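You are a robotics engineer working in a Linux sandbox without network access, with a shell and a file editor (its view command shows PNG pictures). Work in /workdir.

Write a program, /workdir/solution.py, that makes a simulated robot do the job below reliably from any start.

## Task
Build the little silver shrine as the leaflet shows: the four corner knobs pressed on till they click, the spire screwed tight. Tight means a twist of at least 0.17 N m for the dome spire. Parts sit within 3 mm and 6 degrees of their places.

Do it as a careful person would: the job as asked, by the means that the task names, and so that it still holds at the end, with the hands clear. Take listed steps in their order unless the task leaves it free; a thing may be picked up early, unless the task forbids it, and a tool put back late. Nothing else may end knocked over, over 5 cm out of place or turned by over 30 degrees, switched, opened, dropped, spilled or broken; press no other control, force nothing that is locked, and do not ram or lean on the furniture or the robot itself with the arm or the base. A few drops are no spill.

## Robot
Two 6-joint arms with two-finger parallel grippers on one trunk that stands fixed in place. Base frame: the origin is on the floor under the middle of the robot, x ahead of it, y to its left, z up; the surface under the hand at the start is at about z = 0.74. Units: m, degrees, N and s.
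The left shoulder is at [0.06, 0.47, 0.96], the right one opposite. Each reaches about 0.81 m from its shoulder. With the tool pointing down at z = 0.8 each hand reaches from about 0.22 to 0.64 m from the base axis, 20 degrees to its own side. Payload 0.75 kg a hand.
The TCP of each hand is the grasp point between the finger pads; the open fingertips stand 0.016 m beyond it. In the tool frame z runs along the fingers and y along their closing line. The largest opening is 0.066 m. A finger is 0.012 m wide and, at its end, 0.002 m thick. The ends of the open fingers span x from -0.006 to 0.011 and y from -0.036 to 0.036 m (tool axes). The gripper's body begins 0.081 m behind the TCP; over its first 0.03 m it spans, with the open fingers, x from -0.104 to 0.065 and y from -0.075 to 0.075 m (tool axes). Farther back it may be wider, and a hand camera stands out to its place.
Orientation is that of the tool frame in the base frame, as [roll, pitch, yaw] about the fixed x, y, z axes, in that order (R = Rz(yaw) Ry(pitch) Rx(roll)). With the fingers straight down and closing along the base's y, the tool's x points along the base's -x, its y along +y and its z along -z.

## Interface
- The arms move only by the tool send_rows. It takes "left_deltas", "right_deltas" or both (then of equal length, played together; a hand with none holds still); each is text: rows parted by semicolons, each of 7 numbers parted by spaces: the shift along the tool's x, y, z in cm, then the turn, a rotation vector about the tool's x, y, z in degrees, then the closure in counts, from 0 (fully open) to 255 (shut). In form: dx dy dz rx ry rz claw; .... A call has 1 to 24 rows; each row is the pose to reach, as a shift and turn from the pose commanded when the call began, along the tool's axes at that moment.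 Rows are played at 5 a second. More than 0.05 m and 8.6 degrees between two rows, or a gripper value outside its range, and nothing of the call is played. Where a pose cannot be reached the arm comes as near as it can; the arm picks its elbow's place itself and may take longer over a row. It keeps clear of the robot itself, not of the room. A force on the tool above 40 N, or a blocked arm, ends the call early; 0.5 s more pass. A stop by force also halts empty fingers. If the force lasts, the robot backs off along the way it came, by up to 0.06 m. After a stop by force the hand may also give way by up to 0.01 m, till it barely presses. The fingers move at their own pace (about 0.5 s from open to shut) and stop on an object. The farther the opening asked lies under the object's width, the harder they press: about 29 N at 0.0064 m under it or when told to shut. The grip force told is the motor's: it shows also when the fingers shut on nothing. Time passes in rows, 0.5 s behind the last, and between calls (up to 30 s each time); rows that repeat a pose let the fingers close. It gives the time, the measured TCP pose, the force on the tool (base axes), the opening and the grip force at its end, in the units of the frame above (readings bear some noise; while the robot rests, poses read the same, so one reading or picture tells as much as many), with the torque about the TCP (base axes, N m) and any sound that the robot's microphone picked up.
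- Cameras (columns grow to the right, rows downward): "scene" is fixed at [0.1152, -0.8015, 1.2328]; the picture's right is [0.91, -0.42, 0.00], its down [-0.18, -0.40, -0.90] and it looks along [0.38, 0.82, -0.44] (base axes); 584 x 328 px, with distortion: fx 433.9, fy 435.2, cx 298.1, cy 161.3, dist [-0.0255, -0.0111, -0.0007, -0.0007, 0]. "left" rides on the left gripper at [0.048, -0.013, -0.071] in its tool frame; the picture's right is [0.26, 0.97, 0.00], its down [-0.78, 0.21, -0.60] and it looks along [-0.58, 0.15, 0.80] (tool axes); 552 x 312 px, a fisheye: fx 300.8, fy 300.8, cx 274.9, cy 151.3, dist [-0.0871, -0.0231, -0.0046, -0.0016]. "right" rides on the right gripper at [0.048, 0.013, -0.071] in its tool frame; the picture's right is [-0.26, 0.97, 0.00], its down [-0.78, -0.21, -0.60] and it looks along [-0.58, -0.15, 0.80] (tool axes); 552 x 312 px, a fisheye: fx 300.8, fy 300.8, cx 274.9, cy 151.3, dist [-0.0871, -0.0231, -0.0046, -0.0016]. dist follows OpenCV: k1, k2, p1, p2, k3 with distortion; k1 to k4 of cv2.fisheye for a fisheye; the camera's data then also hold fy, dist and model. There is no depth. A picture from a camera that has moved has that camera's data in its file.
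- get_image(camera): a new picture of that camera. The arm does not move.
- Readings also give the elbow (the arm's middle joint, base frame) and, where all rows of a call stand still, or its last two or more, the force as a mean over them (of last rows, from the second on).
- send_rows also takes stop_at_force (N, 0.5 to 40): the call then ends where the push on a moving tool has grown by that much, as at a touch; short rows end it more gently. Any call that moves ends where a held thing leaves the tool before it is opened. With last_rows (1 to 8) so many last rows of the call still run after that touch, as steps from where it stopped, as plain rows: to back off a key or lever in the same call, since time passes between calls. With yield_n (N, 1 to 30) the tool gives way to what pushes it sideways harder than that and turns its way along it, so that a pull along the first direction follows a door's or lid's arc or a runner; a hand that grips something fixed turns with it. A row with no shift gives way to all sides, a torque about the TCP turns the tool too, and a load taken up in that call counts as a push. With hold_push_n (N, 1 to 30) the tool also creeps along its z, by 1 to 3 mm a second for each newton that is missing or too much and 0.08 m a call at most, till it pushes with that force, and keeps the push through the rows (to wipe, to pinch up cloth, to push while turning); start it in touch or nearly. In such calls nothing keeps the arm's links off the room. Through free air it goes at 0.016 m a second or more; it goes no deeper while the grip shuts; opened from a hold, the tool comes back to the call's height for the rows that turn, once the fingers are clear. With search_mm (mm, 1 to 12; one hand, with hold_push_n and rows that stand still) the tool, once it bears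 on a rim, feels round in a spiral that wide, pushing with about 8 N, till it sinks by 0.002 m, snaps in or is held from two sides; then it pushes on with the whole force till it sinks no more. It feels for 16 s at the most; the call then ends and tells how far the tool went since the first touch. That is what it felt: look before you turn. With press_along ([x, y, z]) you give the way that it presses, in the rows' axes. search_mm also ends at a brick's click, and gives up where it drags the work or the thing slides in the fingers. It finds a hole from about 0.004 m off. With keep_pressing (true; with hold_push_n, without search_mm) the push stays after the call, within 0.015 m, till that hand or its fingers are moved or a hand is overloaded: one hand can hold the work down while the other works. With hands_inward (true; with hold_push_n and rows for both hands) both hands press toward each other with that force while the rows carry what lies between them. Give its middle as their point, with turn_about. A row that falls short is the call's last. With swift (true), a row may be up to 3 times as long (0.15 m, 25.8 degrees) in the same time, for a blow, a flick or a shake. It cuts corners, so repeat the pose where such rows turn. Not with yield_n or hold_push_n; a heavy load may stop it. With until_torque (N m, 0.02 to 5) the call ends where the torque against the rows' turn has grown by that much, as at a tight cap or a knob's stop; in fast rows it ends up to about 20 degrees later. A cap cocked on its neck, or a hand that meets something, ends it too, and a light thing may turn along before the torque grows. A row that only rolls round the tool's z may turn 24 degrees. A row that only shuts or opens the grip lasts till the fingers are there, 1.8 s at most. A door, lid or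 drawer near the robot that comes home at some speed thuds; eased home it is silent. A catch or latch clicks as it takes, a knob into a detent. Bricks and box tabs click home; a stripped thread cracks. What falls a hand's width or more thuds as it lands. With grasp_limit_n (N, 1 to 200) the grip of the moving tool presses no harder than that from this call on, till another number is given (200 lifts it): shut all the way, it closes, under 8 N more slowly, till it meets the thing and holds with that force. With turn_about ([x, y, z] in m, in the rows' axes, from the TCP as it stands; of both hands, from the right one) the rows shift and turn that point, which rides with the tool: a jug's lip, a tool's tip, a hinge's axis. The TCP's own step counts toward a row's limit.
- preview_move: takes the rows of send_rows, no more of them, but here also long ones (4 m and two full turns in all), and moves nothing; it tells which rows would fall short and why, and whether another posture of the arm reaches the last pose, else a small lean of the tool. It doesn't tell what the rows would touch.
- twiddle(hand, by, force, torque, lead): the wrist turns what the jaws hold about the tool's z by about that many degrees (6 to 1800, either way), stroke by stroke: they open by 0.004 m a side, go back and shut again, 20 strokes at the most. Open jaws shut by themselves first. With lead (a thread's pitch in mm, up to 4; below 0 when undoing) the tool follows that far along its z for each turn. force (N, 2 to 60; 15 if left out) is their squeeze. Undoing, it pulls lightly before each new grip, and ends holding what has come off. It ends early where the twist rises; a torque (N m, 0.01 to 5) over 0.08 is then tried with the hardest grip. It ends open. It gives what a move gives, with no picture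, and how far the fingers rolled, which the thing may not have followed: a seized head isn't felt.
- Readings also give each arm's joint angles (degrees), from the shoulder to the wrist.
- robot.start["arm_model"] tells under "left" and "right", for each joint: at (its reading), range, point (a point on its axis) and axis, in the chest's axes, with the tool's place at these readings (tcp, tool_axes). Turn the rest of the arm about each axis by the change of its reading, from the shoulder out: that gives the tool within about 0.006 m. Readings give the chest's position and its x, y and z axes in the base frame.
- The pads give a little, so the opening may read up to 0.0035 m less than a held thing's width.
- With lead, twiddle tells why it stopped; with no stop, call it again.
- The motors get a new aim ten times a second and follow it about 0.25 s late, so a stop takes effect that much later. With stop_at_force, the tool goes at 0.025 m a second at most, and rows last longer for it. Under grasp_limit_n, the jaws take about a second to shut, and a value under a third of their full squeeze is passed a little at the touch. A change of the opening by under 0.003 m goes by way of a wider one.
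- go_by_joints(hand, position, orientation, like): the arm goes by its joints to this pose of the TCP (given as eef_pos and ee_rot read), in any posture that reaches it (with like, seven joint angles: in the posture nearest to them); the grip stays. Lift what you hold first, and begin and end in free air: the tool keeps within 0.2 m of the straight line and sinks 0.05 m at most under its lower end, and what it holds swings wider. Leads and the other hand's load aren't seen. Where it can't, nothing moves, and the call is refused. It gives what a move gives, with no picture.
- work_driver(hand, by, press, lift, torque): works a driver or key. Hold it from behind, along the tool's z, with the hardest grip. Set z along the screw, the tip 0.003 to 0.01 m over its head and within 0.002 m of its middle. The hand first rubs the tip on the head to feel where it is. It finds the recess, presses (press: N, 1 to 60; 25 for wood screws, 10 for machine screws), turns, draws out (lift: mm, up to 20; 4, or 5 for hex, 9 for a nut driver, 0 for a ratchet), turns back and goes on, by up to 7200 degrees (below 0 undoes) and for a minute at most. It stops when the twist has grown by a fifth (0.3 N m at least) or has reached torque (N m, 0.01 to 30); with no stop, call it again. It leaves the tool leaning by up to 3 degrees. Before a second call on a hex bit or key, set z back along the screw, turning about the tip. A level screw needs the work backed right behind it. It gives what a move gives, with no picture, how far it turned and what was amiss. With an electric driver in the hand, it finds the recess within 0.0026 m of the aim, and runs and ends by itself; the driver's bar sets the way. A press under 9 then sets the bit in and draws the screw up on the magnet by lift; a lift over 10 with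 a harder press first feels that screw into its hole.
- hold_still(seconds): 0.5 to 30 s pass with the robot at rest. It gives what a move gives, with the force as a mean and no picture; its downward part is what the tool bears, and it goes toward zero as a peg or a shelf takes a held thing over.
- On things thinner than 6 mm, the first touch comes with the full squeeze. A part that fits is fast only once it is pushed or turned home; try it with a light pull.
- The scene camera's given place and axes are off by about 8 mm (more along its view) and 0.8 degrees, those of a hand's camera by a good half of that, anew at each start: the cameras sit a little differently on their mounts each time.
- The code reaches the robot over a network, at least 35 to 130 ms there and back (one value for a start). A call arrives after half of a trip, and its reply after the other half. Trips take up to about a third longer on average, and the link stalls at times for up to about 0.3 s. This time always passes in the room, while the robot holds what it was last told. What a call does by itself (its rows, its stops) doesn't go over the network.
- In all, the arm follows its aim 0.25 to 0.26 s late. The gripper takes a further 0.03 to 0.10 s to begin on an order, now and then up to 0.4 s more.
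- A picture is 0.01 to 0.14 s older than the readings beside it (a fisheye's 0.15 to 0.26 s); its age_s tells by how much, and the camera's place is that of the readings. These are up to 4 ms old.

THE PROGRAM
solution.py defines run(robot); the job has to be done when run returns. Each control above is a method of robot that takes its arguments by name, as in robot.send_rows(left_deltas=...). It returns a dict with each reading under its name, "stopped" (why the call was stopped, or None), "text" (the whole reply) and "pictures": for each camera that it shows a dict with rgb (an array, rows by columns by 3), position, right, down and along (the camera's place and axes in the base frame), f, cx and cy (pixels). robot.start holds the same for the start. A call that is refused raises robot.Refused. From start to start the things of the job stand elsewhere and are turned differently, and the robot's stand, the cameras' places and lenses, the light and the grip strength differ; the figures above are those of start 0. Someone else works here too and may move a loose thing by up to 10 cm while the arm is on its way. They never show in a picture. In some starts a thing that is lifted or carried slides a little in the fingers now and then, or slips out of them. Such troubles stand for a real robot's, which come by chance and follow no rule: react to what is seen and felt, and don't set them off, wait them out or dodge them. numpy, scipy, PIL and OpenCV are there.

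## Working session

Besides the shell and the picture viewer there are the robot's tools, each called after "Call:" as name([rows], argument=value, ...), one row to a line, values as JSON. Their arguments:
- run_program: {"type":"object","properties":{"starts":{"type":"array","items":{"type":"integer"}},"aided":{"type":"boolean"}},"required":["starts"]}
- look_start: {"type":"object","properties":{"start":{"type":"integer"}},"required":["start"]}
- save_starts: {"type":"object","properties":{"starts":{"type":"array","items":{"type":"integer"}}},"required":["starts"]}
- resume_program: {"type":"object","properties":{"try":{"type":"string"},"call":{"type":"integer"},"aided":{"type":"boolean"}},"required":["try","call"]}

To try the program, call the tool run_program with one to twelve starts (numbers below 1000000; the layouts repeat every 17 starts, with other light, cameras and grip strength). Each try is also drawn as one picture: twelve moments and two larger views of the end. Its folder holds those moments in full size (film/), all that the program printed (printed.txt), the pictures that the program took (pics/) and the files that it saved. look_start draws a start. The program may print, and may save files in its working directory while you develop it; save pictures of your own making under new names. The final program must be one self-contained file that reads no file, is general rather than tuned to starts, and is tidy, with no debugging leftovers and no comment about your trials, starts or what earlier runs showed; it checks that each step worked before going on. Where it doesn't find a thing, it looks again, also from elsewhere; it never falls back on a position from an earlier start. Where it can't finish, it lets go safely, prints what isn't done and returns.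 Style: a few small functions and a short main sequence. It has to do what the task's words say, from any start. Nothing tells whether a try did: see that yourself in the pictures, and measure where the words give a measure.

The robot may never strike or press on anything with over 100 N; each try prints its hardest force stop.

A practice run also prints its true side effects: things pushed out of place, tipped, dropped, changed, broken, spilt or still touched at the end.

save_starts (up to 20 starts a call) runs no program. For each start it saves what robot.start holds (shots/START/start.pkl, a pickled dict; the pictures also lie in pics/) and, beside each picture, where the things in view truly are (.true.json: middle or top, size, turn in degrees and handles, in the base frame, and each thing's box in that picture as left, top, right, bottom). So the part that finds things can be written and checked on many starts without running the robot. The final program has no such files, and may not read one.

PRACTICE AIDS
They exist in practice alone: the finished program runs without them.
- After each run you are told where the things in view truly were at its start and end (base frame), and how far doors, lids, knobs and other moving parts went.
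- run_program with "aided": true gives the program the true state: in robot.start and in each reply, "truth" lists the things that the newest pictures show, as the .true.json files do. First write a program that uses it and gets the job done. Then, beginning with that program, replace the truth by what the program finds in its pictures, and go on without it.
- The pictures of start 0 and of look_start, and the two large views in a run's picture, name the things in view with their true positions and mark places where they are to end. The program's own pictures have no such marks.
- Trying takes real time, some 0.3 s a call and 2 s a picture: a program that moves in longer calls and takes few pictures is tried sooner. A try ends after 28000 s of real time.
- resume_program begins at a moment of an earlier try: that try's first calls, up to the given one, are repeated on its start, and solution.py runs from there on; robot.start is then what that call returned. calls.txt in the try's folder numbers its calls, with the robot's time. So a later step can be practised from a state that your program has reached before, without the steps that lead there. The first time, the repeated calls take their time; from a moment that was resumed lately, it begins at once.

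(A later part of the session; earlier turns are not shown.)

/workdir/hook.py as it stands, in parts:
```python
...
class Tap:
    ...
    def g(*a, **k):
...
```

Call:
run_program(starts=[73,75,82,89,86,70,67,71,64,74], aided=true)

```text
start 73: the program ran to its end; ended at 2015 s after 1223 calls; force stops 0; side effects: none; picture: runs/023_start73/film.png
truly, at the start (base frame, m): shrine plinth middle [0.391, -0.183, 0.771], turned 2.0 degrees; lotus seat middle [0.582, -0.179, 0.759], turned 178.0 degrees; arched panel middle [0.515, -0.29, 0.796], turned -90.0 degrees; side railing middle [0.53, -0.385, 0.775], turned -90.0 degrees; side railing middle [0.54, -0.035, 0.775], turned -90.0 degrees; shrine pillar middle [0.325, -0.29, 0.81], turned -90.0 degrees; shrine pillar middle [0.325, -0.35, 0.81], turned -90.0 degrees; shrine pillar middle [0.395, -0.29, 0.81], turned -90.0 degrees; shrine pillar middle [0.395, -0.35, 0.81], turned -90.0 degrees; shrine roof middle [0.344, 0.192, 0.784], turned -52.0 degrees; fluted dome middle [0.316, 0.034, 0.771], turned 170.0 degrees; corner knob middle [0.265, -0.318, 0.765], turned -105.0 degrees; corner knob middle [0.592, -0.349, 0.748], turned 110.0 degrees; corner knob middle [0.263, -0.235, 0.765], turned 2.0 degrees; corner knob middle [0.325, -0.483, 0.753], turned 19.0 degrees; dome spire middle [0.278, -0.083, 0.777], turned 40.0 degrees
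truly, at the end (base frame, m): shrine plinth middle [0.391, -0.183, 0.771], turned 2.0 degrees; lotus seat middle [0.392, -0.178, 0.786], turned -60.0 degrees; arched panel middle [0.39, -0.134, 0.82], turned -179.0 degrees; side railing middle [0.341, -0.175, 0.799], turned -88.0 degrees; side railing middle [0.441, -0.172, 0.799], turned -88.0 degrees; shrine pillar middle [0.343, -0.138, 0.834], turned -146.0 degrees; shrine pillar middle [0.437, -0.135, 0.834], turned 77.0 degrees; shrine pillar middle [0.345, -0.212, 0.834], turned -59.0 degrees; shrine roof middle [0.391, -0.173, 0.911], turned -179.0 degrees; fluted dome middle [0.392, -0.173, 0.915], turned 156.0 degrees; corner knob middle [0.437, -0.135, 0.895], turned 2.0 degrees; corner knob middle [0.345, -0.212, 0.895], turned -176.0 degrees; corner knob middle [0.343, -0.138, 0.895], turned 80.0 degrees; corner knob middle [0.439, -0.21, 0.895], turned -116.0 degrees; dome spire middle [0.391, -0.173, 0.959], turned -18.0 degrees; green work board middle [0.415, -0.15, 0.753], turned -90.0 degrees
Trouble: no corner knob was found within reach
Trouble: no corner knob was found within reach
Trouble: no corner knob was found within reach
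Trouble: no corner knob was found within reach
The shrine is built.
cpu 387 calls 1223 t 2015.3

start 75: the program ran to its end; ended at 1533 s after 964 calls; force stops 0; side effects: none; picture: runs/023_start75/film.png
truly, at the start (base frame, m): shrine plinth middle [0.371, -0.235, 0.771], turned 12.0 degrees; lotus seat middle [0.336, -0.055, 0.762], turned -70.0 degrees; arched panel middle [0.565, -0.34, 0.796], turned -90.0 degrees; side railing middle [0.58, -0.435, 0.775], turned -90.0 degrees; side railing middle [0.59, -0.085, 0.775], turned -90.0 degrees; shrine pillar middle [0.375, -0.34, 0.81], turned -90.0 degrees; shrine pillar middle [0.375, -0.4, 0.81], turned -90.0 degrees; shrine pillar middle [0.445, -0.34, 0.81], turned -90.0 degrees; shrine pillar middle [0.445, -0.4, 0.81], turned -90.0 degrees; shrine roof middle [0.395, 0.147, 0.784], turned -41.0 degrees; fluted dome middle [0.569, -0.231, 0.771], turned 67.0 degrees; corner knob middle [0.47, -0.535, 0.753], turned -59.0 degrees; corner knob middle [0.285, -0.411, 0.748], turned -93.0 degrees; corner knob middle [0.502, -0.37, 0.765], turned -61.0 degrees; corner knob middle [0.509, -0.439, 0.765], turned -97.0 degrees; dome spire middle [0.336, 0.025, 0.777], turned -18.0 degrees
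truly, at the end (base frame, m): shrine plinth middle [0.371, -0.235, 0.771], turned 11.0 degrees; lotus seat middle [0.37, -0.23, 0.786], turned 16.0 degrees; arched panel middle [0.361, -0.187, 0.82], turned -168.0 degrees; side railing middle [0.419, -0.216, 0.799], turned -79.0 degrees; side railing middle [0.321, -0.236, 0.799], turned -79.0 degrees; shrine pillar middle [0.33, -0.271, 0.834], turned -80.0 degrees; shrine pillar middle [0.408, -0.18, 0.834], turned 85.0 degrees; shrine pillar middle [0.422, -0.253, 0.834], turned 40.0 degrees; shrine pillar middle [0.316, -0.199, 0.834], turned -124.0 degrees; shrine roof middle [0.369, -0.226, 0.911], turned -170.0 degrees; fluted dome middle [0.369, -0.226, 0.915], turned 92.0 degrees; corner knob middle [0.316, -0.199, 0.895], turned -2.0 degrees; corner knob middle [0.33, -0.271, 0.895], turned 30.0 degrees; corner knob middle [0.408, -0.18, 0.895], turned 174.0 degrees; corner knob middle [0.423, -0.253, 0.895], turned 34.0 degrees; dome spire middle [0.369, -0.226, 0.959], turned 7.0 degrees
The shrine is built.
cpu 185 calls 964 t 1532.8

start 82: the program ran to its end; ended at 1872 s after 1099 calls; force stops 0; side effects: none; picture: runs/023_start82/film.png
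truly, at the start (base frame, m): shrine plinth middle [0.48, -0.18, 0.771], turned -78.0 degrees; lotus seat middle [0.352, -0.253, 0.762], turned -54.0 degrees; arched panel middle [0.565, -0.34, 0.796], turned -90.0 degrees; side railing middle [0.58, -0.435, 0.775], turned -90.0 degrees; side railing middle [0.59, -0.085, 0.775], turned -90.0 degrees; shrine pillar middle [0.375, -0.34, 0.81], turned -90.0 degrees; shrine pillar middle [0.375, -0.4, 0.81], turned -90.0 degrees; shrine pillar middle [0.445, -0.34, 0.81], turned -90.0 degrees; shrine pillar middle [0.445, -0.4, 0.81], turned -90.0 degrees; shrine roof middle [0.525, 0.035, 0.787], turned -90.0 degrees; fluted dome middle [0.354, 0.155, 0.759], turned -136.0 degrees; corner knob middle [0.476, -0.358, 0.765], turned 79.0 degrees; corner knob middle [0.324, -0.403, 0.765], turned -18.0 degrees; corner knob middle [0.652, -0.344, 0.747], turned -4.0 degrees; corner knob middle [0.288, -0.43, 0.753], turned 131.0 degrees; dome spire middle [0.452, 0.191, 0.75], turned 33.0 degrees
truly, at the end (base frame, m): shrine plinth middle [0.48, -0.18, 0.771], turned -78.0 degrees; lotus seat middle [0.485, -0.179, 0.786], turned -102.0 degrees; arched panel middle [0.528, -0.17, 0.82], turned -78.0 degrees; side railing middle [0.479, -0.129, 0.799], turned -169.0 degrees; side railing middle [0.499, -0.227, 0.799], turned -168.0 degrees; shrine pillar middle [0.462, -0.232, 0.834], turned -48.0 degrees; shrine pillar middle [0.516, -0.125, 0.834], turned 145.0 degrees; shrine pillar middle [0.534, -0.217, 0.834], turned 27.0 degrees; shrine pillar middle [0.443, -0.14, 0.834], turned -139.0 degrees; shrine roof middle [0.488, -0.179, 0.911], turned -79.0 degrees; fluted dome middle [0.487, -0.179, 0.915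], turned -111.0 degrees; corner knob middle [0.534, -0.217, 0.895], turned -149.0 degrees; corner knob middle [0.462, -0.232, 0.895], turned 117.0 degrees; corner knob middle [0.443, -0.14, 0.895], turned 113.0 degrees; dome spire middle [0.488, -0.179, 0.959], turned -50.0 degrees; green work board middle [0.465, -0.2, 0.753], turned -90.0 degrees
Trouble: the spire was not fitted
The shrine is built.
cpu 309 calls 1099 t 1871.9

start 89: the program ran to its end; ended at 1374 s after 913 calls; force stops 0; side effects: none; picture: runs/023_start89/film.png
truly, at the start (base frame, m): shrine plinth middle [0.452, -0.143, 0.771], turned -90.0 degrees; lotus seat middle [0.275, -0.176, 0.762], turned -151.0 degrees; arched panel middle [0.515, -0.34, 0.796], turned -90.0 degrees; side railing middle [0.53, -0.435, 0.775], turned -90.0 degrees; side railing middle [0.54, -0.085, 0.775], turned -90.0 degrees; shrine pillar middle [0.325, -0.34, 0.81], turned -90.0 degrees; shrine pillar middle [0.325, -0.4, 0.81], turned -90.0 degrees; shrine pillar middle [0.395, -0.34, 0.81], turned -90.0 degrees; shrine pillar middle [0.395, -0.4, 0.81], turned -90.0 degrees; shrine roof middle [0.475, 0.035, 0.787], turned -90.0 degrees; fluted dome middle [0.347, 0.072, 0.771], turned 117.0 degrees; corner knob middle [0.585, -0.42, 0.753], turned 41.0 degrees; corner knob middle [0.499, -0.27, 0.765], turned -44.0 degrees; corner knob middle [0.364, -0.539, 0.748], turned -180.0 degrees; corner knob middle [0.354, -0.201, 0.765], turned -71.0 degrees; dome spire middle [0.313, 0.14, 0.765], turned 103.0 degrees
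truly, at the end (base frame, m): shrine plinth middle [0.433, -0.158, 0.771], turned -92.0 degrees; lotus seat middle [0.438, -0.158, 0.786], turned -152.0 degrees; arched panel middle [0.482, -0.159, 0.82], turned -92.0 degrees; side railing middle [0.441, -0.208, 0.799], turned 178.0 degrees; side railing middle [0.444, -0.108, 0.799], turned 178.0 degrees; shrine pillar middle [0.478, -0.207, 0.834], turned -2.0 degrees; shrine pillar middle [0.481, -0.112, 0.834], turned 149.0 degrees; shrine pillar middle [0.404, -0.204, 0.834], turned -62.0 degrees; shrine pillar middle [0.407, -0.11, 0.834], turned -152.0 degrees; shrine roof middle [0.442, -0.159, 0.911], turned -93.0 degrees; fluted dome middle [0.443, -0.159, 0.915], turned 101.0 degrees; corner knob middle [0.407, -0.11, 0.895], turned -3.0 degrees; corner knob middle [0.481, -0.112, 0.895], turned -88.0 degrees; corner knob middle [0.404, -0.204, 0.895], turned -137.0 degrees; corner knob middle [0.478, -0.207, 0.895], turned 33.0 degrees; dome spire middle [0.442, -0.159, 0.959], turned 26.0 degrees
The shrine is built.
cpu 180 calls 913 t 1374.2

start 86: the program ran to its end; ended at 2333 s after 1564 calls; force stops 0; side effects: none; picture: runs/023_start86/film.png
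truly, at the start (base frame, m): shrine plinth middle [0.398, -0.226, 0.771], turned 165.0 degrees; lotus seat middle [0.316, 0.069, 0.762], turned 178.0 degrees; arched panel middle [0.515, -0.34, 0.796], turned -90.0 degrees; side railing middle [0.53, -0.435, 0.775], turned -90.0 degrees; side railing middle [0.54, -0.085, 0.775], turned -90.0 degrees; shrine pillar middle [0.325, -0.34, 0.81], turned -90.0 degrees; shrine pillar middle [0.325, -0.4, 0.81], turned -90.0 degrees; shrine pillar middle [0.395, -0.34, 0.81], turned -90.0 degrees; shrine pillar middle [0.395, -0.4, 0.81], turned -90.0 degrees; shrine roof middle [0.521, 0.039, 0.787], turned 4.0 degrees; fluted dome middle [0.394, -0.023, 0.771], turned -32.0 degrees; corner knob middle [0.27, -0.171, 0.765], turned 171.0 degrees; corner knob middle [0.541, -0.304, 0.765], turned -85.0 degrees; corner knob middle [0.435, -0.428, 0.765], turned 27.0 degrees; corner knob middle [0.59, -0.16, 0.753], turned 54.0 degrees; dome spire middle [0.328, 0.165, 0.75], turned -167.0 degrees
truly, at the end (base frame, m): shrine plinth middle [0.398, -0.226, 0.771], turned 164.0 degrees; lotus seat middle [0.397, -0.231, 0.786], turned 163.0 degrees; arched panel middle [0.385, -0.273, 0.82], turned 165.0 degrees; side railing middle [0.444, -0.248, 0.799], turned -105.0 degrees; side railing middle [0.347, -0.222, 0.799], turned 75.0 degrees; shrine pillar middle [0.361, -0.186, 0.834], turned -170.0 degrees; shrine pillar middle [0.451, -0.212, 0.834], turned 74.0 degrees; shrine pillar middle [0.34, -0.258, 0.834], turned -96.0 degrees; shrine pillar middle [0.432, -0.283, 0.834], turned 30.0 degrees; shrine roof middle [0.396, -0.235, 0.911], turned 163.0 degrees; fluted dome middle [0.395, -0.234, 0.915],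 turned -63.0 degrees; corner knob middle [0.361, -0.186, 0.895], turned 0.0 degrees; corner knob middle [0.451, -0.212, 0.895], turned 81.0 degrees; corner knob middle [0.432, -0.283, 0.895], turned 140.0 degrees; corner knob middle [0.34, -0.258, 0.895], turned 78.0 degrees; dome spire middle [0.396, -0.235, 0.959], turned 173.0 degrees
Trouble: the roof is not where it was
Trouble: the spire would not get tight
The shrine is built.
cpu 268 calls 1564 t 2332.8

start 70: the program ran to its end; ended at 1567 s after 999 calls; force stops 0; side effects: none; picture: runs/023_start70/film.png
truly, at the start (base frame, m): shrine plinth middle [0.436, -0.15, 0.771], turned -90.0 degrees; lotus seat middle [0.318, -0.263, 0.762], turned 103.0 degrees; arched panel middle [0.565, -0.29, 0.796], turned -90.0 degrees; side railing middle [0.58, -0.385, 0.775], turned -90.0 degrees; side railing middle [0.59, -0.035, 0.775], turned -90.0 degrees; shrine pillar middle [0.375, -0.29, 0.81], turned -90.0 degrees; shrine pillar middle [0.375, -0.35, 0.81], turned -90.0 degrees; shrine pillar middle [0.445, -0.29, 0.81], turned -90.0 degrees; shrine pillar middle [0.445, -0.35, 0.81], turned -90.0 degrees; shrine roof middle [0.487, 0.021, 0.787], turned -31.0 degrees; fluted dome middle [0.328, 0.182, 0.767], turned 1.0 degrees; corner knob middle [0.334, -0.199, 0.765], turned -122.0 degrees; corner knob middle [0.496, -0.271, 0.765], turned -27.0 degrees; corner knob middle [0.638, -0.304, 0.753], turned 18.0 degrees; corner knob middle [0.375, -0.251, 0.765], turned 16.0 degrees; dome spire middle [0.439, 0.221, 0.75], turned 144.0 degrees
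truly, at the end (base frame, m): shrine plinth middle [0.436, -0.15, 0.771], turned -90.0 degrees; lotus seat middle [0.441, -0.15, 0.786], turned 117.0 degrees; arched panel middle [0.485, -0.149, 0.82], turned -90.0 degrees; side railing middle [0.445, -0.2, 0.799], turned 180.0 degrees; side railing middle [0.445, -0.1, 0.799], turned -180.0 degrees; shrine pillar middle [0.408, -0.103, 0.834], turned -167.0 degrees; shrine pillar middle [0.482, -0.197, 0.834], turned 14.0 degrees; shrine pillar middle [0.408, -0.197, 0.834], turned -66.0 degrees; shrine pillar middle [0.482, -0.103, 0.834], turned 149.0 degrees; shrine roof middle [0.444, -0.149, 0.911], turned -91.0 degrees; fluted dome middle [0.445, -0.149, 0.915], turned -85.0 degrees; corner knob middle [0.408, -0.103, 0.895], turned 13.0 degrees; corner knob middle [0.482, -0.103, 0.895], turned -132.0 degrees; corner knob middle [0.482, -0.197, 0.895], turned 137.0 degrees; corner knob middle [0.408, -0.197, 0.895], turned -14.0 degrees; dome spire middle [0.444, -0.149, 0.959], turned 73.0 degrees
Trouble: the right arm was stopped: stopped in row 10 (right hand): the held thing left the tool; the commanded pose is now the measured one
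The shrine is built.
cpu 202 calls 999 t 1566.5

start 67: the program ran to its end; ended at 2008 s after 1387 calls; force stops 0; side effects: none; picture: runs/023_start67/film.png
truly, at the start (base frame, m): shrine plinth middle [0.407, -0.162, 0.771], turned 136.0 degrees; lotus seat middle [0.298, -0.344, 0.759], turned 2.0 degrees; arched panel middle [0.565, -0.34, 0.796], turned -90.0 degrees; side railing middle [0.58, -0.435, 0.775], turned -90.0 degrees; side railing middle [0.59, -0.085, 0.775], turned -90.0 degrees; shrine pillar middle [0.375, -0.34, 0.81], turned -90.0 degrees; shrine pillar middle [0.375, -0.4, 0.81], turned -90.0 degrees; shrine pillar middle [0.445, -0.34, 0.81], turned -90.0 degrees; shrine pillar middle [0.445, -0.4, 0.81], turned -90.0 degrees; shrine roof middle [0.541, 0.027, 0.787], turned 15.0 degrees; fluted dome middle [0.411, -0.005, 0.771], turned -177.0 degrees; corner knob middle [0.295, -0.401, 0.753], turned 180.0 degrees; corner knob middle [0.521, -0.35, 0.765], turned -109.0 degrees; corner knob middle [0.528, -0.316, 0.765], turned -100.0 degrees; corner knob middle [0.535, -0.24, 0.765], turned -88.0 degrees; dome spire middle [0.291, 0.111, 0.765], turned -178.0 degrees
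truly, at the end (base frame, m): shrine plinth middle [0.407, -0.161, 0.771], turned 135.0 degrees; lotus seat middle [0.403, -0.164, 0.786], turned -44.0 degrees; arched panel middle [0.372, -0.196, 0.82], turned 135.0 degrees; side railing middle [0.437, -0.203, 0.799], turned -135.0 degrees; side railing middle [0.365, -0.132, 0.799], turned 45.0 degrees; shrine pillar middle [0.341, -0.16, 0.834], turned -125.0 degrees; shrine pillar middle [0.46, -0.175, 0.834], turned 58.0 degrees; shrine pillar middle [0.394, -0.108, 0.834], turned -180.0 degrees; shrine pillar middle [0.407, -0.227, 0.834], turned 4.0 degrees; shrine roof middle [0.401, -0.166, 0.911], turned -45.0 degrees; fluted dome middle [0.4, -0.166, 0.915], turned -162.0 degrees; corner knob middle [0.341, -0.16, 0.895], turned 178.0 degrees; corner knob middle [0.46, -0.175, 0.895], turned -6.0 degrees; corner knob middle [0.394, -0.108, 0.895], turned -171.0 degrees; corner knob middle [0.407, -0.227, 0.895], turned 49.0 degrees; dome spire middle [0.401, -0.166, 0.959], turned 172.0 degrees
Trouble: the spire would not get tight
The shrine is built.
cpu 156 calls 1387 t 2007.7

start 71: the program ran to its end; ended at 1414 s after 904 calls; force stops 0; side effects: none; picture: runs/023_start71/film.png
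truly, at the start (base frame, m): shrine plinth middle [0.436, -0.15, 0.771], turned -90.0 degrees; lotus seat middle [0.523, -0.265, 0.762], turned 20.0 degrees; arched panel middle [0.565, -0.29, 0.796], turned -90.0 degrees; side railing middle [0.58, -0.385, 0.775], turned -90.0 degrees; side railing middle [0.59, -0.035, 0.775], turned -90.0 degrees; shrine pillar middle [0.375, -0.29, 0.81], turned -90.0 degrees; shrine pillar middle [0.375, -0.35, 0.81], turned -90.0 degrees; shrine pillar middle [0.445, -0.29, 0.81], turned -90.0 degrees; shrine pillar middle [0.445, -0.35, 0.81], turned -90.0 degrees; shrine roof middle [0.566, 0.075, 0.787], turned 78.0 degrees; fluted dome middle [0.295, 0.092, 0.768], turned 85.0 degrees; corner knob middle [0.322, -0.216, 0.765], turned 2.0 degrees; corner knob middle [0.333, -0.142, 0.765], turned -161.0 degrees; corner knob middle [0.386, -0.519, 0.753], turned -135.0 degrees; corner knob middle [0.641, -0.403, 0.753], turned -148.0 degrees; dome spire middle [0.486, -0.031, 0.777], turned -18.0 degrees
truly, at the end (base frame, m): shrine plinth middle [0.436, -0.15, 0.771], turned -90.0 degrees; lotus seat middle [0.441, -0.15, 0.786], turned 50.0 degrees; side railing middle [0.445, -0.2, 0.799], turned 179.0 degrees; side railing middle [0.445, -0.1, 0.799], turned 180.0 degrees; shrine pillar middle [0.482, -0.103, 0.834], turned 135.0 degrees; shrine pillar middle [0.482, -0.197, 0.834], turned 14.0 degrees; shrine pillar middle [0.408, -0.197, 0.834], turned -75.0 degrees; shrine pillar middle [0.408, -0.103, 0.834], turned -151.0 degrees; shrine roof middle [0.446, -0.15, 0.911], turned 89.0 degrees; fluted dome middle [0.446, -0.149, 0.915], turned 84.0 degrees; corner knob middle [0.408, -0.103, 0.895], turned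 137.0 degrees; corner knob middle [0.408, -0.197, 0.895], turned 80.0 degrees; corner knob middle [0.482, -0.103, 0.895], turned 119.0 degrees; corner knob middle [0.482, -0.197, 0.895], turned -29.0 degrees; dome spire middle [0.446, -0.15, 0.959], turned 114.0 degrees
The shrine is built.
cpu 133 calls 904 t 1414.2

start 64: the program ran to its end; ended at 2674 s after 1898 calls; force stops 0; side effects: none; picture: runs/023_start64/film.png
truly, at the start (base frame, m): shrine plinth middle [0.421, -0.166, 0.771], turned 86.0 degrees; lotus seat middle [0.434, -0.02, 0.762], turned 162.0 degrees; arched panel middle [0.515, -0.29, 0.796], turned -90.0 degrees; side railing middle [0.53, -0.385, 0.775], turned -90.0 degrees; side railing middle [0.54, -0.035, 0.775], turned -90.0 degrees; shrine pillar middle [0.325, -0.29, 0.81], turned -90.0 degrees; shrine pillar middle [0.325, -0.35, 0.81], turned -90.0 degrees; shrine pillar middle [0.395, -0.29, 0.81], turned -90.0 degrees; shrine pillar middle [0.395, -0.35, 0.81], turned -90.0 degrees; shrine roof middle [0.475, 0.085, 0.787], turned -90.0 degrees; fluted dome middle [0.347, 0.195, 0.765], turned 174.0 degrees; corner knob middle [0.236, -0.442, 0.753], turned 114.0 degrees; corner knob middle [0.545, -0.211, 0.765], turned -84.0 degrees; corner knob middle [0.297, -0.387, 0.765], turned 38.0 degrees; dome spire middle [0.369, 0.097, 0.777], turned 25.0 degrees; green work board middle [0.415, -0.15, 0.753], turned -90.0 degrees
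truly, at the end (base frame, m): shrine plinth middle [0.421, -0.165, 0.771], turned 85.0 degrees; lotus seat middle [0.415, -0.165, 0.786], turned 127.0 degrees; arched panel middle [0.372, -0.161, 0.82], turned -95.0 degrees; side railing middle [0.416, -0.114, 0.799], turned 175.0 degrees; side railing middle [0.407, -0.215, 0.799], turned -5.0 degrees; shrine pillar middle [0.379, -0.115, 0.834], turned 171.0 degrees; shrine pillar middle [0.371, -0.208, 0.834], turned -67.0 degrees; shrine pillar middle [0.453, -0.121, 0.834], turned 128.0 degrees; shrine pillar middle [0.444, -0.215, 0.834], turned 7.0 degrees; shrine roof middle [0.412, -0.165, 0.911], turned -96.0 degrees; fluted dome middle [0.412, -0.165, 0.915], turned 89.0 degrees; corner knob middle [0.371, -0.208, 0.895], turned 154.0 degrees; corner knob middle [0.444, -0.215, 0.895], turned 38.0 degrees; corner knob middle [0.379, -0.115, 0.895], turned 134.0 degrees; corner knob middle [0.453, -0.121, 0.895], turned -89.0 degrees; dome spire middle [0.412, -0.165, 0.959], turned -40.0 degrees
Trouble: the roof slipped out
Trouble: the left arm was stopped: stopped in row 8 (left hand): the held thing left the tool; the commanded pose is now the measured one
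Trouble: the spire would not get tight
The shrine is built.
cpu 260 calls 1898 t 2674.0

start 74: the program ran to its end; ended at 2234 s after 1628 calls; force stops 0; side effects: none; picture: runs/023_start74/film.png
truly, at the start (base frame, m): shrine plinth middle [0.538, -0.12, 0.771], turned -173.0 degrees; lotus seat middle [0.545, -0.337, 0.762], turned -175.0 degrees; arched panel middle [0.615, -0.29, 0.796], turned -90.0 degrees; side railing middle [0.63, -0.385, 0.775], turned -90.0 degrees; side railing middle [0.64, -0.035, 0.775], turned -90.0 degrees; shrine pillar middle [0.425, -0.29, 0.81], turned -90.0 degrees; shrine pillar middle [0.425, -0.35, 0.81], turned -90.0 degrees; shrine pillar middle [0.495, -0.29, 0.81], turned -90.0 degrees; shrine pillar middle [0.495, -0.35, 0.81], turned -90.0 degrees; shrine roof middle [0.575, 0.085, 0.787], turned -90.0 degrees; fluted dome middle [0.378, 0.065, 0.771], turned 0.0 degrees; corner knob middle [0.336, -0.276, 0.753], turned -101.0 degrees; corner knob middle [0.343, -0.23, 0.753], turned 53.0 degrees; corner knob middle [0.39, -0.38, 0.765], turned 4.0 degrees; corner knob middle [0.653, -0.29, 0.765], turned -117.0 degrees; dome spire middle [0.44, 0.045, 0.777], turned 32.0 degrees
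truly, at the end (base frame, m): shrine plinth middle [0.459, -0.173, 0.771], turned -175.0 degrees; lotus seat middle [0.46, -0.178, 0.786], turned 84.0 degrees; arched panel middle [0.463, -0.222, 0.82], turned 5.0 degrees; side railing middle [0.51, -0.178, 0.799], turned 95.0 degrees; side railing middle [0.41, -0.186, 0.799], turned 94.0 degrees; shrine pillar middle [0.41, -0.149, 0.834], turned -147.0 degrees; shrine pillar middle [0.51, -0.215, 0.834], turned 47.0 degrees; shrine pillar middle [0.416, -0.223, 0.834], turned -86.0 degrees; shrine pillar middle [0.504, -0.142, 0.834], turned 137.0 degrees; shrine roof middle [0.46, -0.182, 0.911], turned -177.0 degrees; fluted dome middle [0.46, -0.183, 0.915], turned 125.0 degrees; corner knob middle [0.51, -0.215, 0.895], turned -144.0 degrees; corner knob middle [0.416, -0.223, 0.895], turned -78.0 degrees; corner knob middle [0.504, -0.142, 0.895], turned -72.0 degrees; corner knob middle [0.41, -0.149, 0.895], turned -160.0 degrees; dome spire middle [0.46, -0.182, 0.959], turned -22.0 degrees
Trouble: the corner knob is not where it was
Trouble: the spire would not get tight
The shrine is built.
cpu 155 calls 1628 t 2234.0
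```

```bash
cd /workdir; for r in runs/023_*; do echo "--- ${r:5}"; awk '/== screw/{f=1} f' $r/dev.txt | grep -E "flats|tighten|== screw|pop|snap|regrip" | sed 's/  */ /g' | cut -c1-190 | head -14; done
```

```text
--- 023_start64
[866] == screw t=1363
[1004] flats -78.5 [0.0237, 0.0235, 0.0237, 0.0239]
[1024] tighten False -58.4 o 23.8 [ 416.54 -161.25 957.55] 12 12 13 11 14 15 12 19 18 19 20 19 19 18 22 17 19 21
[1041] flats -67.9 [0.0241, 0.0238, 0.0234, 0.0236]
[1053] tighten False -56.9 o 23.5 [ 417.03 -161.46 955.92] 15 12 12 16 19 16 18 19 15 16
[1079] flats -67.3 [0.0242, 0.0239, 0.0235, 0.0236]
[1090] tighten False -56.4 o 23.8 [ 416.67 -161.76 956.6 ] 8 14 18 14 19 19 18 18 19
[1126] flats -64.0 [0.0238, 0.0238, 0.0236, 0.0235]
[1141] tighten False -48.6 o 23.9 [ 416.47 -162.15 956.88] 16 11 18 21 23 19 22 18 17 18 17 21 16
[1158] flats -61.3 [0.0237, 0.024, 0.0237, 0.0229]
[1171] tighten False -49.4 o 23.7 [ 416.75 -162.16 955.44] 16 15 18 19 17 15 14 18 22 18 16
[1195] flats -59.7 [0.0237, 0.0238, 0.0238, 0.0234]
[1209] tighten False -47.3 o 23.8 [ 416.63 -161.46 955.13] 17 13 19 19 17 16 15 19 18 16 21 20
[1234] flats -58.1 [0.0236, 0.0237, 0.0238, 0.0234]
--- 023_start67
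[769] == screw t=1144
[921] flats -63.8 [0.0242, 0.0243, 0.0236, 0.0234]
[941] tighten False -43.7 o 24.0 [ 397.48 -171.63 954.82] 14 9 14 19 15 15 17 20 21 19 16 16 17 21 17 19 22 20
[958] flats -55.7 [0.0237, 0.0238, 0.024, 0.0236]
[975] tighten False -40.1 o 24.2 [ 397.78 -171.44 953.34] 15 21 21 19 17 18 16 20 14 14 20 15 18 19 20
[999] flats -87.4 [0.0232, 0.0239, 0.0242, 0.0239]
[1021] tighten False -67.0 o 23.9 [ 399.27 -172.02 954.77] 21 23 19 21 22 23 19 24 21 21 21 23 25 19 26 19 21 17 24 23
[1038] flats -85.6 [0.0232, 0.0235, 0.024, 0.0238]
[1052] tighten False -72.9 o 23.4 [ 398.79 -171.03 953.4 ] 13 18 18 19 25 20 15 19 23 22 19 17
[1081] flats -81.3 [0.0236, 0.0235, 0.0239, 0.0241]
[1099] tighten False -64.8 o 24.0 [ 397.89 -171.65 954.18] 20 24 18 22 26 17 24 24 22 19 22 27 21 19 17 22
[1124] flats -78.7 [0.0234, 0.0235, 0.0234, 0.0241]
[1138] tighten False -66.4 o 23.8 [ 398.18 -171.73 955.91] 16 14 18 20 13 14 19 20 19 21 19 18
[1155] flats -80.2 [0.0235, 0.0234, 0.0238, 0.0244]
--- 023_start70
[832] == screw t=1310
[982] flats -62.0 [0.0236, 0.0237, 0.0235, 0.0232]
[994] tighten True -51.8 o 23.1 [ 444.63 -149.69 955.04] 13 15 22 23 23 19 24 24 26 28
--- 023_start71
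[749] == screw t=1158
[886] flats -65.5 [0.0237, 0.024, 0.0228, 0.0232]
[899] tighten True -54.1 o 23.2 [ 448.55 -150.38 954.26] 14 18 21 22 23 22 23 25 26 23 24
--- 023_start73
[1093] == screw t=1793
[1204] flats -73.2 [0.0238, 0.0234, 0.0234, 0.0237]
[1218] tighten True -62.6 o 23.3 [ 393.87 -173.67 958.02] 18 22 18 20 20 21 16 17 24 27 29 28
--- 023_start74
[773] == screw t=1160
[897] flats -58.2 [0.0235, 0.024, 0.0238, 0.0235]
[915] # send_rows None ['heard: pop']
[919] tighten False -37.6 o 24.1 [ 465.29 -188.58 954.83] 16 12 12 16 15 17 16 15 18 21 14 14 16 16 18 15 16 18 14 19
[943] flats -85.9 [0.0234, 0.0237, 0.0243, 0.024]
[953] tighten False -77.0 o 23.9 [ 465.82 -188.14 956.6 ] 17 18 17 15 18 15 14 13
[970] flats -84.5 [0.0237, 0.0237, 0.0242, 0.024]
[978] tighten False -77.7 o 23.9 [ 466.58 -187.85 955.08] 16 15 19 16 19 10
[1003] flats -79.5 [0.0237, 0.0234, 0.0238, 0.024]
[1013] tighten False -70.6 o 23.9 [ 467.1 -187.03 956.48] 17 18 17 18 16 16 16 11
[1030] flats -82.6 [0.0237, 0.0236, 0.0241, 0.0241]
[1040] tighten False -74.0 o 23.6 [ 467.26 -186.64 953.97] 16 19 18 15 22 17 17 12
[1064] flats -82.4 [0.0235, 0.0235, 0.0238, 0.0239]
[1075] tighten False -71.1 o 23.9 [ 465.53 -187.51 958.59] 13 10 22 16 13 17 18 16 15
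--- 023_start75
[811] == screw t=1277
[936] flats -71.7 [0.0238, 0.0234, 0.0235, 0.0235]
[959] tighten True -50.7 o 23.4 [ 371.64 -229.6 959.6 ] 15 16 16 17 18 21 21 15 20 18 21 21 23 24 20 25 25 21 25 23 27
--- 023_start82
[943] == screw t=1626
[1076] flats -56.1 [0.0231, 0.0238, 0.0238, 0.0233]
[1094] tighten True -39.7 o 23.3 [ 488.54 -180.33 955.64] 13 15 14 16 16 13 16 15 21 20 20 26 27 23 26 27
--- 023_start86
[880] == screw t=1402
[1008] flats -77.1 [0.0239, 0.0234, 0.0237, 0.0241]
[1026] tighten False -53.2 o 23.4 [ 403.81 -233.59 954.49] 7 11 9 8 17 14 15 11 20 19 23 21 18 24 24 19
[1073] flats -63.1 [0.0239, 0.0237, 0.0237, 0.0232]
[1084] tighten False -50.7 o 23.5 [ 402.59 -233.98 953.56] 12 11 13 13 11 19 21 17 21
[1108] flats -60.9 [0.0237, 0.024, 0.0237, 0.0235]
[1125] tighten False -45.3 o 23.8 [ 403.79 -232.27 955.54] 14 16 14 19 17 23 22 21 22 21 22 21 21 21 22
[1142] flats -55.4 [0.0233, 0.024, 0.024, 0.0236]
[1158] tighten False -41.2 o 24.2 [ 403.9 -232.98 954.7 ] 15 17 19 22 16 18 19 19 25 25 21 25 19 20
[1175] flats -58.2 [0.0233, 0.0241, 0.0237, 0.0235]
[1186] tighten False -47.5 o 23.2 [ 404.38 -231.87 953.32] 12 9 15 14 19 17 19 21 21
[1211] flats -87.8 [0.0235, 0.0234, 0.024, 0.0234]
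[1228] tighten False -72.1 o 23.9 [ 403.42 -234.49 955.98] 15 19 21 17 16 14 20 19 17 20 17 15 19 18 19
[1253] flats -54.2 [0.0236, 0.0236, 0.0241, 0.0234]
--- 023_start89
[729] == screw t=1100
[884] flats -58.2 [0.0234, 0.0239, 0.0238, 0.0232]
[908] tighten True -34.3 o 23.5 [ 448.64 -154.06 957.95] 13 12 7 13 13 14 13 14 18 20 20 17 19 21 22 23 25 22 23 21 25 30
```

```bash
cd /workdir && export OMP_NUM_THREADS=1; cat w4.py; python3 w4.py 023 | cut -c1-250
```

```text
# true cumulative spire-vs-roof angle along the last strokes
import sys,pickle,glob,numpy as np
for run in sorted(sum([glob.glob(f'runs/{a}*/log.pkl') for a in sys.argv[1:]],[])):
    L=pickle.load(open(run,'rb'));on=False;last=None;tot=0;out=[];r0=None;d0=None
    for l in L:
        if l['call']=='tag':
            if l.get('label')=='screw':on=True
            continue
        if not on:continue
        r=l['reply'];g=lambda k:[t for t in r.get('truth',[]) if t['name'].split()[-1]==k];S,R,D=g('spire'),g('roof'),g('dome')
        if not S:continue
        y=S[0]['yaw'];q=r.get('right_joint angles',[0])[-1]
        if R and r0 is None:r0=R[0]['yaw']
        if D and d0 is None:d0=D[0]['yaw']
        ro=(r0-R[0]['yaw']+180)%360-180 if R else 0
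        do=(d0-D[0]['yaw']+180)%360-180 if D else 999
        if last is not None:
            d=-(y-last[0]);dq=(q-last[1]) if r.get('right_gripper_width',1)<.03 and l['call']!='get_image' else 0
            tot+=(d-dq+180)%360-180+dq
        if l['call']!='get_image':last=(y,q)
        elif last:last=(y,last[1])
        if tot>1380 and r.get('right_gripper_width',1)<.03 and l['call']=='send_rows' and r['right_gripper_width']>.02:
            out.append('%d/%d/%d:%.0f,%.0f,%.1f'%(tot-ro,ro,do,100*r['right_wrist_torque'][2],r['right_eef_pos'][2]*1000-900,r['right_gripper_width']*1000))
    if out:print(run.split('/')[1],' '.join(out),'\n')
023_start64 1402/1/0:1,58,23.3 1402/1/0:-5,58,23.3 1403/1/0:-3,58,23.9 1403/1/0:0,58,23.9 1455/0/0:-14,58,23.9 1454/0/-1:-5,58,23.9 1455/0/0:-3,59,23.7 1455/0/0:3,59,23.5 1455/0/0:1,59,23.7 1455/0/0:-4,59,23.9 1455/0/0:-1,59,23.3 1455/0/0:3,59,23.3 1

023_start67 1404/1/1:5,55,24.1 1404/1/1:-2,55,24.1 1404/1/1:-2,58,23.8 1404/1/1:1,57,23.8 1443/0/0:-11,58,23.8 1443/0/0:-2,58,23.8 1442/1/1:3,58,24.2 1443/0/0:0,59,24.3 1442/1/0:0,58,23.6 1443/1/1:1,59,23.4 1442/1/1:-3,59,23.5 1442/1/1:2,58,23.3 1443

023_start70 1425/1/0:3,56,23.2 1427/0/0:-4,56,23.2 1426/0/0:-4,56,23.4 1427/0/0:5,56,23.4 1464/0/0:-8,56,23.3 1464/0/0:-1,56,23.3 1464/0/0:2,55,23.6 1465/0/0:2,55,23.7 1465/0/0:2,55,23.5 1465/0/0:6,56,23.2 1465/0/0:0,56,23.2 1465/0/0:-6,56,23.2 1465/

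023_start71 1428/0/1:6,55,23.6 1429/0/1:1,55,23.5 1428/0/1:-3,56,23.9 1429/0/1:4,56,23.9 1464/-1/0:-15,56,23.8 1465/-1/0:-1,56,23.8 1464/0/0:-1,56,23.7 1464/0/0:4,56,24.0 1464/-1/0:-4,57,22.8 1464/0/0:1,57,23.2 1464/0/0:1,57,23.2 1464/0/0:-3,56,23.2 

023_start73 1402/1/1:-1,58,23.7 1403/0/1:-6,58,23.7 1403/0/1:-3,58,23.4 1402/1/1:0,58,23.4 1449/0/1:-8,58,23.3 1448/0/1:0,58,23.3 1449/0/1:-1,58,23.8 1449/0/1:5,58,23.4 1449/0/1:3,58,23.4 1449/0/1:0,58,23.7 1449/0/1:-3,58,23.5 1449/0/1:12,58,23.5 144

023_start74 1402/2/1:4,58,24.2 1403/2/1:0,58,24.2 1402/2/1:-2,59,24.1 1403/1/1:1,59,24.1 1455/1/0:-9,59,24.0 1455/1/0:3,59,24.0 1456/1/0:-8,59,23.5 1456/1/1:0,59,24.0 1456/1/1:-1,59,23.8 1456/1/0:-3,60,23.5 1456/1/0:1,59,23.7 1456/1/0:-1,59,23.7 1457

023_start75 1406/1/1:5,57,23.8 1407/1/1:-1,57,23.8 1407/1/1:-3,60,23.9 1407/1/1:2,60,23.9 1439/1/1:-5,60,23.9 1439/1/1:-1,60,23.9 1439/1/1:2,60,23.8 1439/1/1:3,60,23.4 1439/1/1:-1,61,23.5 1439/1/1:10,61,23.5 1439/1/1:-3,61,23.6 1439/1/1:-4,61,23.6 14

023_start82 1404/1/0:3,56,23.0 1405/1/0:1,56,23.0 1405/1/0:-2,56,23.4 1405/1/0:1,55,23.4 1442/0/0:-15,55,23.4 1442/0/0:4,56,23.3 1442/0/0:0,56,23.1 1442/0/0:-2,56,23.8 1442/0/0:2,55,23.8 1442/0/0:-1,55,23.3 1442/0/0:1,56,23.3 1442/0/0:-7,55,23.3 1443

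023_start86 1425/1/0:6,56,23.7 1426/0/0:2,56,23.7 1426/0/0:5,56,23.7 1426/0/0:-2,56,23.7 1454/0/-1:-8,56,23.7 1454/0/-1:2,56,23.7 1453/0/-1:-6,56,23.9 1454/0/-1:2,56,23.4 1454/0/0:1,57,23.7 1454/0/0:3,57,24.1 1454/0/0:-1,57,23.5 1454/0/0:-4,57,23.5 1

023_start89 1406/1/1:3,56,24.0 1406/1/1:-1,56,24.0 1406/1/1:-3,58,24.0 1406/1/1:1,58,24.0 1456/0/1:-11,57,24.0 1455/0/1:0,57,24.0 1456/0/1:-3,59,23.4 1456/0/1:0,59,23.9 1456/0/1:-2,59,23.8 1455/1/1:-1,59,23.2 1455/1/1:0,60,23.2 1455/1/1:-3,60,23.2 14
```

```bash
cd /workdir && cat > w5.py <<'E'
# per grip: true spire angle vs roof, readings
import sys,pickle,glob,numpy as np
for run in sorted(sum([glob.glob(f'runs/{a}*/log.pkl') for a in sys.argv[1].split(',')],[])):
    L=pickle.load(open(run,'rb'));on=False;last=None;tot=0;r0=None;seg=[];segs=[]
    for l in L:
        if l['call']=='tag':
            if l.get('label')=='screw':on=True
            continue
        if not on or l['call']=='get_image':continue
        r=l['reply'];g=lambda k:[t for t in r.get('truth',[]) if t['name'].split()[-1]==k];S,R=g('spire'),g('roof')
        if not S:continue
        y=S[0]['yaw'];q=r['right_joint angles'][-1];w=r['right_gripper_width']*1000
        if R and r0 is None:r0=R[0]['yaw']
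        ro=(r0-R[0]['yaw']+180)%360-180 if R else 0
        if last is not None:
            d=-(y-last[0]);dq=(q-last[1]) if w<30 and last[2]<30 else 0
            tot+=(d-dq+180)%360-180+dq
        last=(y,q,w)
        if 20<w<26:seg.append((l['n'],tot-ro,ro,q,w,r['right_wrist_torque'][2],r['right_eef_pos'][2]*1000-900,r['right_grasp_force'],r['right_contact_force'][2]))
        elif seg:segs.append(np.array(seg));seg=[]
    print(run.split('/')[1])
    k=0
    for s in segs:
        if len(s)>6 and s[-1,1]>1400:
            k+=1
            if k<=int(sys.argv[2]):
                print('  n%d F%.0f'%(s[0,0],s[0,7]),' '.join('%d|%.0f|%.1f|%.0f|%.0f'%(a[1]-1400,a[3]-s[0,3],a[4],a[5]*100,a[6]) for a in s[:-1:int(sys.argv[3])]))
            else:print('  ->%d(%d)'%(s[-1,1],s[-1,2]),end='')
    print()
E
python3 w5.py 023 2 2
```

```text
023_start64
  n1005 F25 55|0|23.3|-1|59 57|2|23.4|12|59 57|4|23.4|13|59 60|8|23.4|14|58 61|9|23.4|12|58 62|11|23.8|18|58 63|13|23.8|20|57 64|15|23.8|19|57 66|18|23.7|22|57 66|19|23.8|19|56
  n1042 F25 66|0|23.3|2|58 66|2|23.4|15|57 67|4|23.4|12|56 67|6|23.4|19|56 68|8|23.4|18|56 68|10|23.4|15|55
  ->1470(1)  ->1472(2)  ->1473(2)  ->1474(3)  ->1476(3)  ->1476(1)  ->1477(2)  ->1478(2)  ->1479(3)  ->1479(3)  ->1480(3)  ->1481(3)  ->1481(2)  ->1481(3)  ->1481(3)  ->1483(5)  ->1484(4)  ->1484(5)  ->1485(5)
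023_start67
  n922 F22 42|0|23.5|-3|59 43|2|23.5|14|58 45|6|23.5|14|57 46|7|23.5|15|57 48|10|23.7|17|57 49|12|23.7|21|56 49|14|23.7|16|56 49|16|23.8|17|56 50|18|23.9|17|56 50|20|24.0|22|55
  n959 F22 51|0|23.5|7|57 51|1|23.5|15|57 51|4|23.5|21|56 52|5|23.5|17|56 51|8|23.5|16|55 52|10|23.6|14|55 52|11|24.1|20|54 53|14|24.1|18|54 53|15|24.2|20|54
  ->1457(3)  ->1458(3)  ->1461(3)  ->1462(2)  ->1462(3)  ->1464(3)
023_start70
  n983 F33 65|0|23.2|0|56 65|2|23.1|13|55 65|4|23.1|22|55 66|6|23.1|23|55 67|7|23.1|24|55 69|9|23.1|26|55

023_start71
  n887 F32 64|0|23.2|1|57 64|2|23.2|14|56 65|4|23.3|21|56 67|6|23.3|23|56 68|8|23.3|23|55 69|10|23.3|26|55 70|12|23.2|24|55

023_start73
  n1205 F34 49|0|23.5|-3|58 49|0|23.5|18|58 49|2|23.5|18|58 51|4|23.5|20|58 52|6|23.5|16|58 53|8|23.3|24|58 54|10|23.3|29|58

023_start74
  n898 F21 56|0|23.7|1|59 57|2|23.4|16|59 58|4|23.4|12|59 59|6|23.4|15|58 61|8|23.4|16|58 62|10|23.4|18|58 62|12|23.5|14|58 63|14|23.5|16|58 63|16|24.0|18|57 63|18|24.1|16|57 64|19|24.1|14|56
  n944 F21 65|0|23.4|3|61 64|2|23.5|17|60 65|4|24.0|17|60 65|6|24.1|18|59 66|8|23.9|14|59
  ->1467(2)  ->1468(2)  ->1470(2)  ->1470(3)  ->1471(2)  ->1473(2)  ->1475(2)  ->1475(2)  ->1476(3)  ->1477(3)  ->1478(3)  ->1480(3)  ->1480(2)  ->1480(2)  ->1481(4)
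023_start75
  n937 F28 39|0|23.6|-3|61 41|2|23.6|15|61 43|3|23.6|16|61 44|6|23.6|18|61 46|7|23.6|21|60 47|9|23.6|20|60 49|11|23.6|21|60 51|13|23.5|23|60 51|15|23.1|20|60 53|17|23.4|25|60 54|19|23.6|25|60 54|21|23.4|27|60

023_start82
  n1077 F32 42|0|23.3|1|56 43|1|23.3|13|55 45|3|23.3|14|55 47|5|23.3|16|55 48|7|23.3|16|55 50|9|23.3|21|55 51|11|23.3|20|55 53|13|23.3|27|55 54|15|23.3|26|55

023_start86
  n1009 F28 54|0|23.5|-1|57 55|2|23.5|7|57 57|7|23.5|9|56 61|12|23.5|17|56 61|14|23.5|15|55 62|17|23.7|20|55 64|19|23.7|23|55 64|21|23.4|18|55 65|23|23.4|24|55
  n1074 F28 65|0|23.4|2|57 66|2|23.4|12|56 65|5|23.4|13|55 66|7|23.6|11|55 66|11|23.7|21|54 67|12|23.5|21|53
  ->1470(2)  ->1472(3)  ->1473(2)  ->1475(3)  ->1476(2)  ->1477(1)  ->1479(2)  ->1479(4)
023_start89
  n885 F33 55|0|23.2|0|60 55|2|23.2|13|59 56|4|23.2|7|58 59|7|23.2|13|58 61|9|23.2|13|58 63|11|23.2|18|58 65|13|23.2|20|58 67|15|23.2|19|58 68|17|23.2|22|58 70|19|23.4|25|57 70|21|23.5|23|57 70|23|23.5|25|57
```

```bash
cd /workdir && python3 w5.py 023_start64 30 1 | sed -n '4,6p;12,13p;19,23p' | cut -c1-700;  python3 w5.py 023_start67 30 1 | cut -c1-700 | tail -7
```

```text
  n1080 F25 68|0|23.4|-6|59 68|0|23.4|-6|58 68|2|23.4|8|58 68|4|23.5|14|57 69|5|23.5|18|57 69|6|23.5|14|57 69|7|23.3|19|57 69|8|23.3|19|56 70|9|23.3|18|56 70|10|23.8|18|56 70|11|23.8|19|55
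  n1127 F25 70|0|23.1|-2|60 70|-0|23.2|-1|59 70|2|23.2|16|58 69|3|23.2|11|58 70|5|23.7|18|58 70|6|23.7|21|57 70|7|23.7|23|57 70|8|23.6|19|57 71|9|23.6|22|57 71|11|23.7|18|56 71|11|23.7|17|57 71|12|23.7|18|56 71|14|23.9|17|56 71|14|23.9|21|56 72|16|23.9|16|56
  n1159 F25 71|0|23.3|1|57 71|0|23.3|4|57 72|2|23.4|16|57 72|2|23.4|15|57 72|3|23.4|18|56 72|5|23.5|19|56 72|6|23.5|17|56 72|7|23.5|15|55 72|8|23.6|14|55 73|9|23.6|18|55 73|9|23.7|22|55 73|11|23.7|18|54 73|12|23.7|16|54
  n1469 F25 78|0|23.3|-1|59 78|0|23.4|-2|59 78|2|23.4|13|59 78|2|23.4|13|58 79|4|23.4|16|58 79|4|23.7|17|58 78|5|23.7|22|58 78|6|23.7|20|58 78|8|23.5|16|57 78|8|23.5|17|57 78|10|23.6|15|57 78|11|23.6|19|57 78|12|23.6|18|56 79|13|23.9|19|56
  n1500 F25 78|0|23.2|5|58 79|-0|23.2|1|58 79|2|23.3|14|58 78|2|23.3|16|57 79|4|23.3|17|57 79|4|23.3|18|57 79|6|23.6|18|56 79|6|23.6|19|56 79|8|23.6|18|56 79|9|23.6|23|56 79|9|23.6|20|56 79|10|23.6|19|55
  n1711 F25 82|0|23.0|-4|59 81|0|23.0|4|59 82|2|23.0|19|58 82|3|23.0|16|58 82|4|23.1|18|57 82|5|23.1|22|58 83|6|23.1|24|57 82|7|23.2|25|57 82|8|23.2|20|57 82|9|23.5|22|56 83|10|23.5|24|56 83|11|23.5|21|56 83|12|23.5|25|56 82|13|23.6|20|56 82|14|23.6|23|56 83|15|23.5|22|56
  n1744 F25 83|0|23.0|6|58 83|0|23.0|4|58 83|2|23.0|18|57 83|3|23.2|20|57 83|4|23.2|21|57 83|5|23.3|20|56 83|6|23.3|22|56 84|7|23.6|23|56 84|8|23.5|19|56 84|9|23.5|18|56 84|10|23.6|22|55 84|11|23.6|18|55
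  n1784 F25 84|0|23.0|0|59 84|0|23.0|-5|59 84|2|23.0|9|58 84|4|23.2|21|58 83|5|23.2|20|58 84|6|23.2|21|58 84|7|23.2|24|57 84|8|23.3|24|57 84|9|23.7|23|57 85|10|23.7|24|57 84|11|23.5|22|56 84|12|23.5|22|56 84|13|23.6|22|56
  n1814 F25 85|0|23.4|-2|58 85|0|23.4|1|57 85|2|23.4|20|56 84|3|23.4|23|56 85|4|23.4|26|56 85|5|23.5|20|55 85|6|23.5|25|55 85|7|23.5|24|55 85|8|23.6|23|55 85|9|23.6|25|55 85|10|23.7|24|55

  n1000 F22 53|0|23.4|-6|59 53|0|23.4|9|58 53|2|23.7|21|58 53|3|23.7|23|58 53|4|23.7|19|57 54|5|23.5|21|57 54|6|23.5|22|57 54|7|23.5|23|57 55|8|23.6|19|57 55|9|23.6|24|56 55|10|23.6|21|56 55|11|23.8|21|56 55|12|23.8|21|56 55|13|23.8|23|56 55|14|23.8|25|56 56|15|23.9|19|56 56|16|23.9|26|56 56|17|23.9|19|56 56|18|23.9|21|55 56|19|23.9|17|55 57|20|23.9|24|55 57|21|23.9|23|55
  n1039 F22 57|0|23.4|2|58 57|0|23.4|4|57 56|2|23.4|13|56 57|3|23.4|18|56 57|4|23.4|18|56 57|5|23.3|19|56 57|6|23.3|25|56 58|7|23.3|20|56 58|8|23.4|15|55 58|9|23.4|19|55 58|10|23.5|23|55 58|11|23.5|22|55 59|12|23.5|19|54 58|13|23.4|17|54
  n1082 F22 59|0|23.7|-2|58 59|-0|23.7|4|58 59|1|23.7|20|57 58|2|23.7|24|57 59|4|23.6|18|57 59|5|23.6|22|56 59|6|23.7|26|56 60|7|23.7|17|56 60|8|23.7|24|56 60|8|23.8|24|56 59|9|23.8|22|56 60|11|23.9|19|55 60|12|23.9|22|55 60|13|23.9|27|55 60|14|23.9|21|55 60|14|24.0|19|55 61|16|24.0|17|55 61|17|24.0|22|54
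  n1125 F22 61|0|23.2|1|60 61|0|23.2|4|59 61|2|23.7|16|59 61|3|23.7|14|59 61|4|23.5|18|58 61|5|23.5|20|58 61|6|23.6|13|58 61|7|23.6|14|57 61|8|23.6|19|57 62|9|23.7|20|57 62|10|23.7|19|57 62|11|23.8|21|56 62|12|23.8|19|56 62|13|23.8|18|56
  n1156 F22 62|0|23.5|1|59 62|-0|23.5|3|58 62|2|23.5|15|57 62|3|23.5|17|57 62|4|23.6|12|57 62|4|23.6|19|57 62|6|23.6|18|56 63|7|23.7|17|56 63|8|23.7|17|56 62|8|23.8|20|56 62|10|23.8|18|55 62|10|23.8|20|55 62|12|23.9|18|55
  n1278 F22 63|0|23.6|-2|61 63|0|23.4|1|59 63|2|23.4|18|58 63|3|23.6|21|58 63|4|23.6|23|58 63|5|23.6|22|57 63|6|23.8|22|57 64|6|23.8|22|57 64|7|23.8|22|57 63|9|23.9|22|57 63|10|23.9|23|57 64|11|24.1|22|57 64|12|24.1|21|56 64|12|24.1|19|56 64|14|24.1|25|56 65|15|24.2|24|56 65|16|24.2|23|56 65|17|24.2|22|56 64|18|24.2|24|56
```

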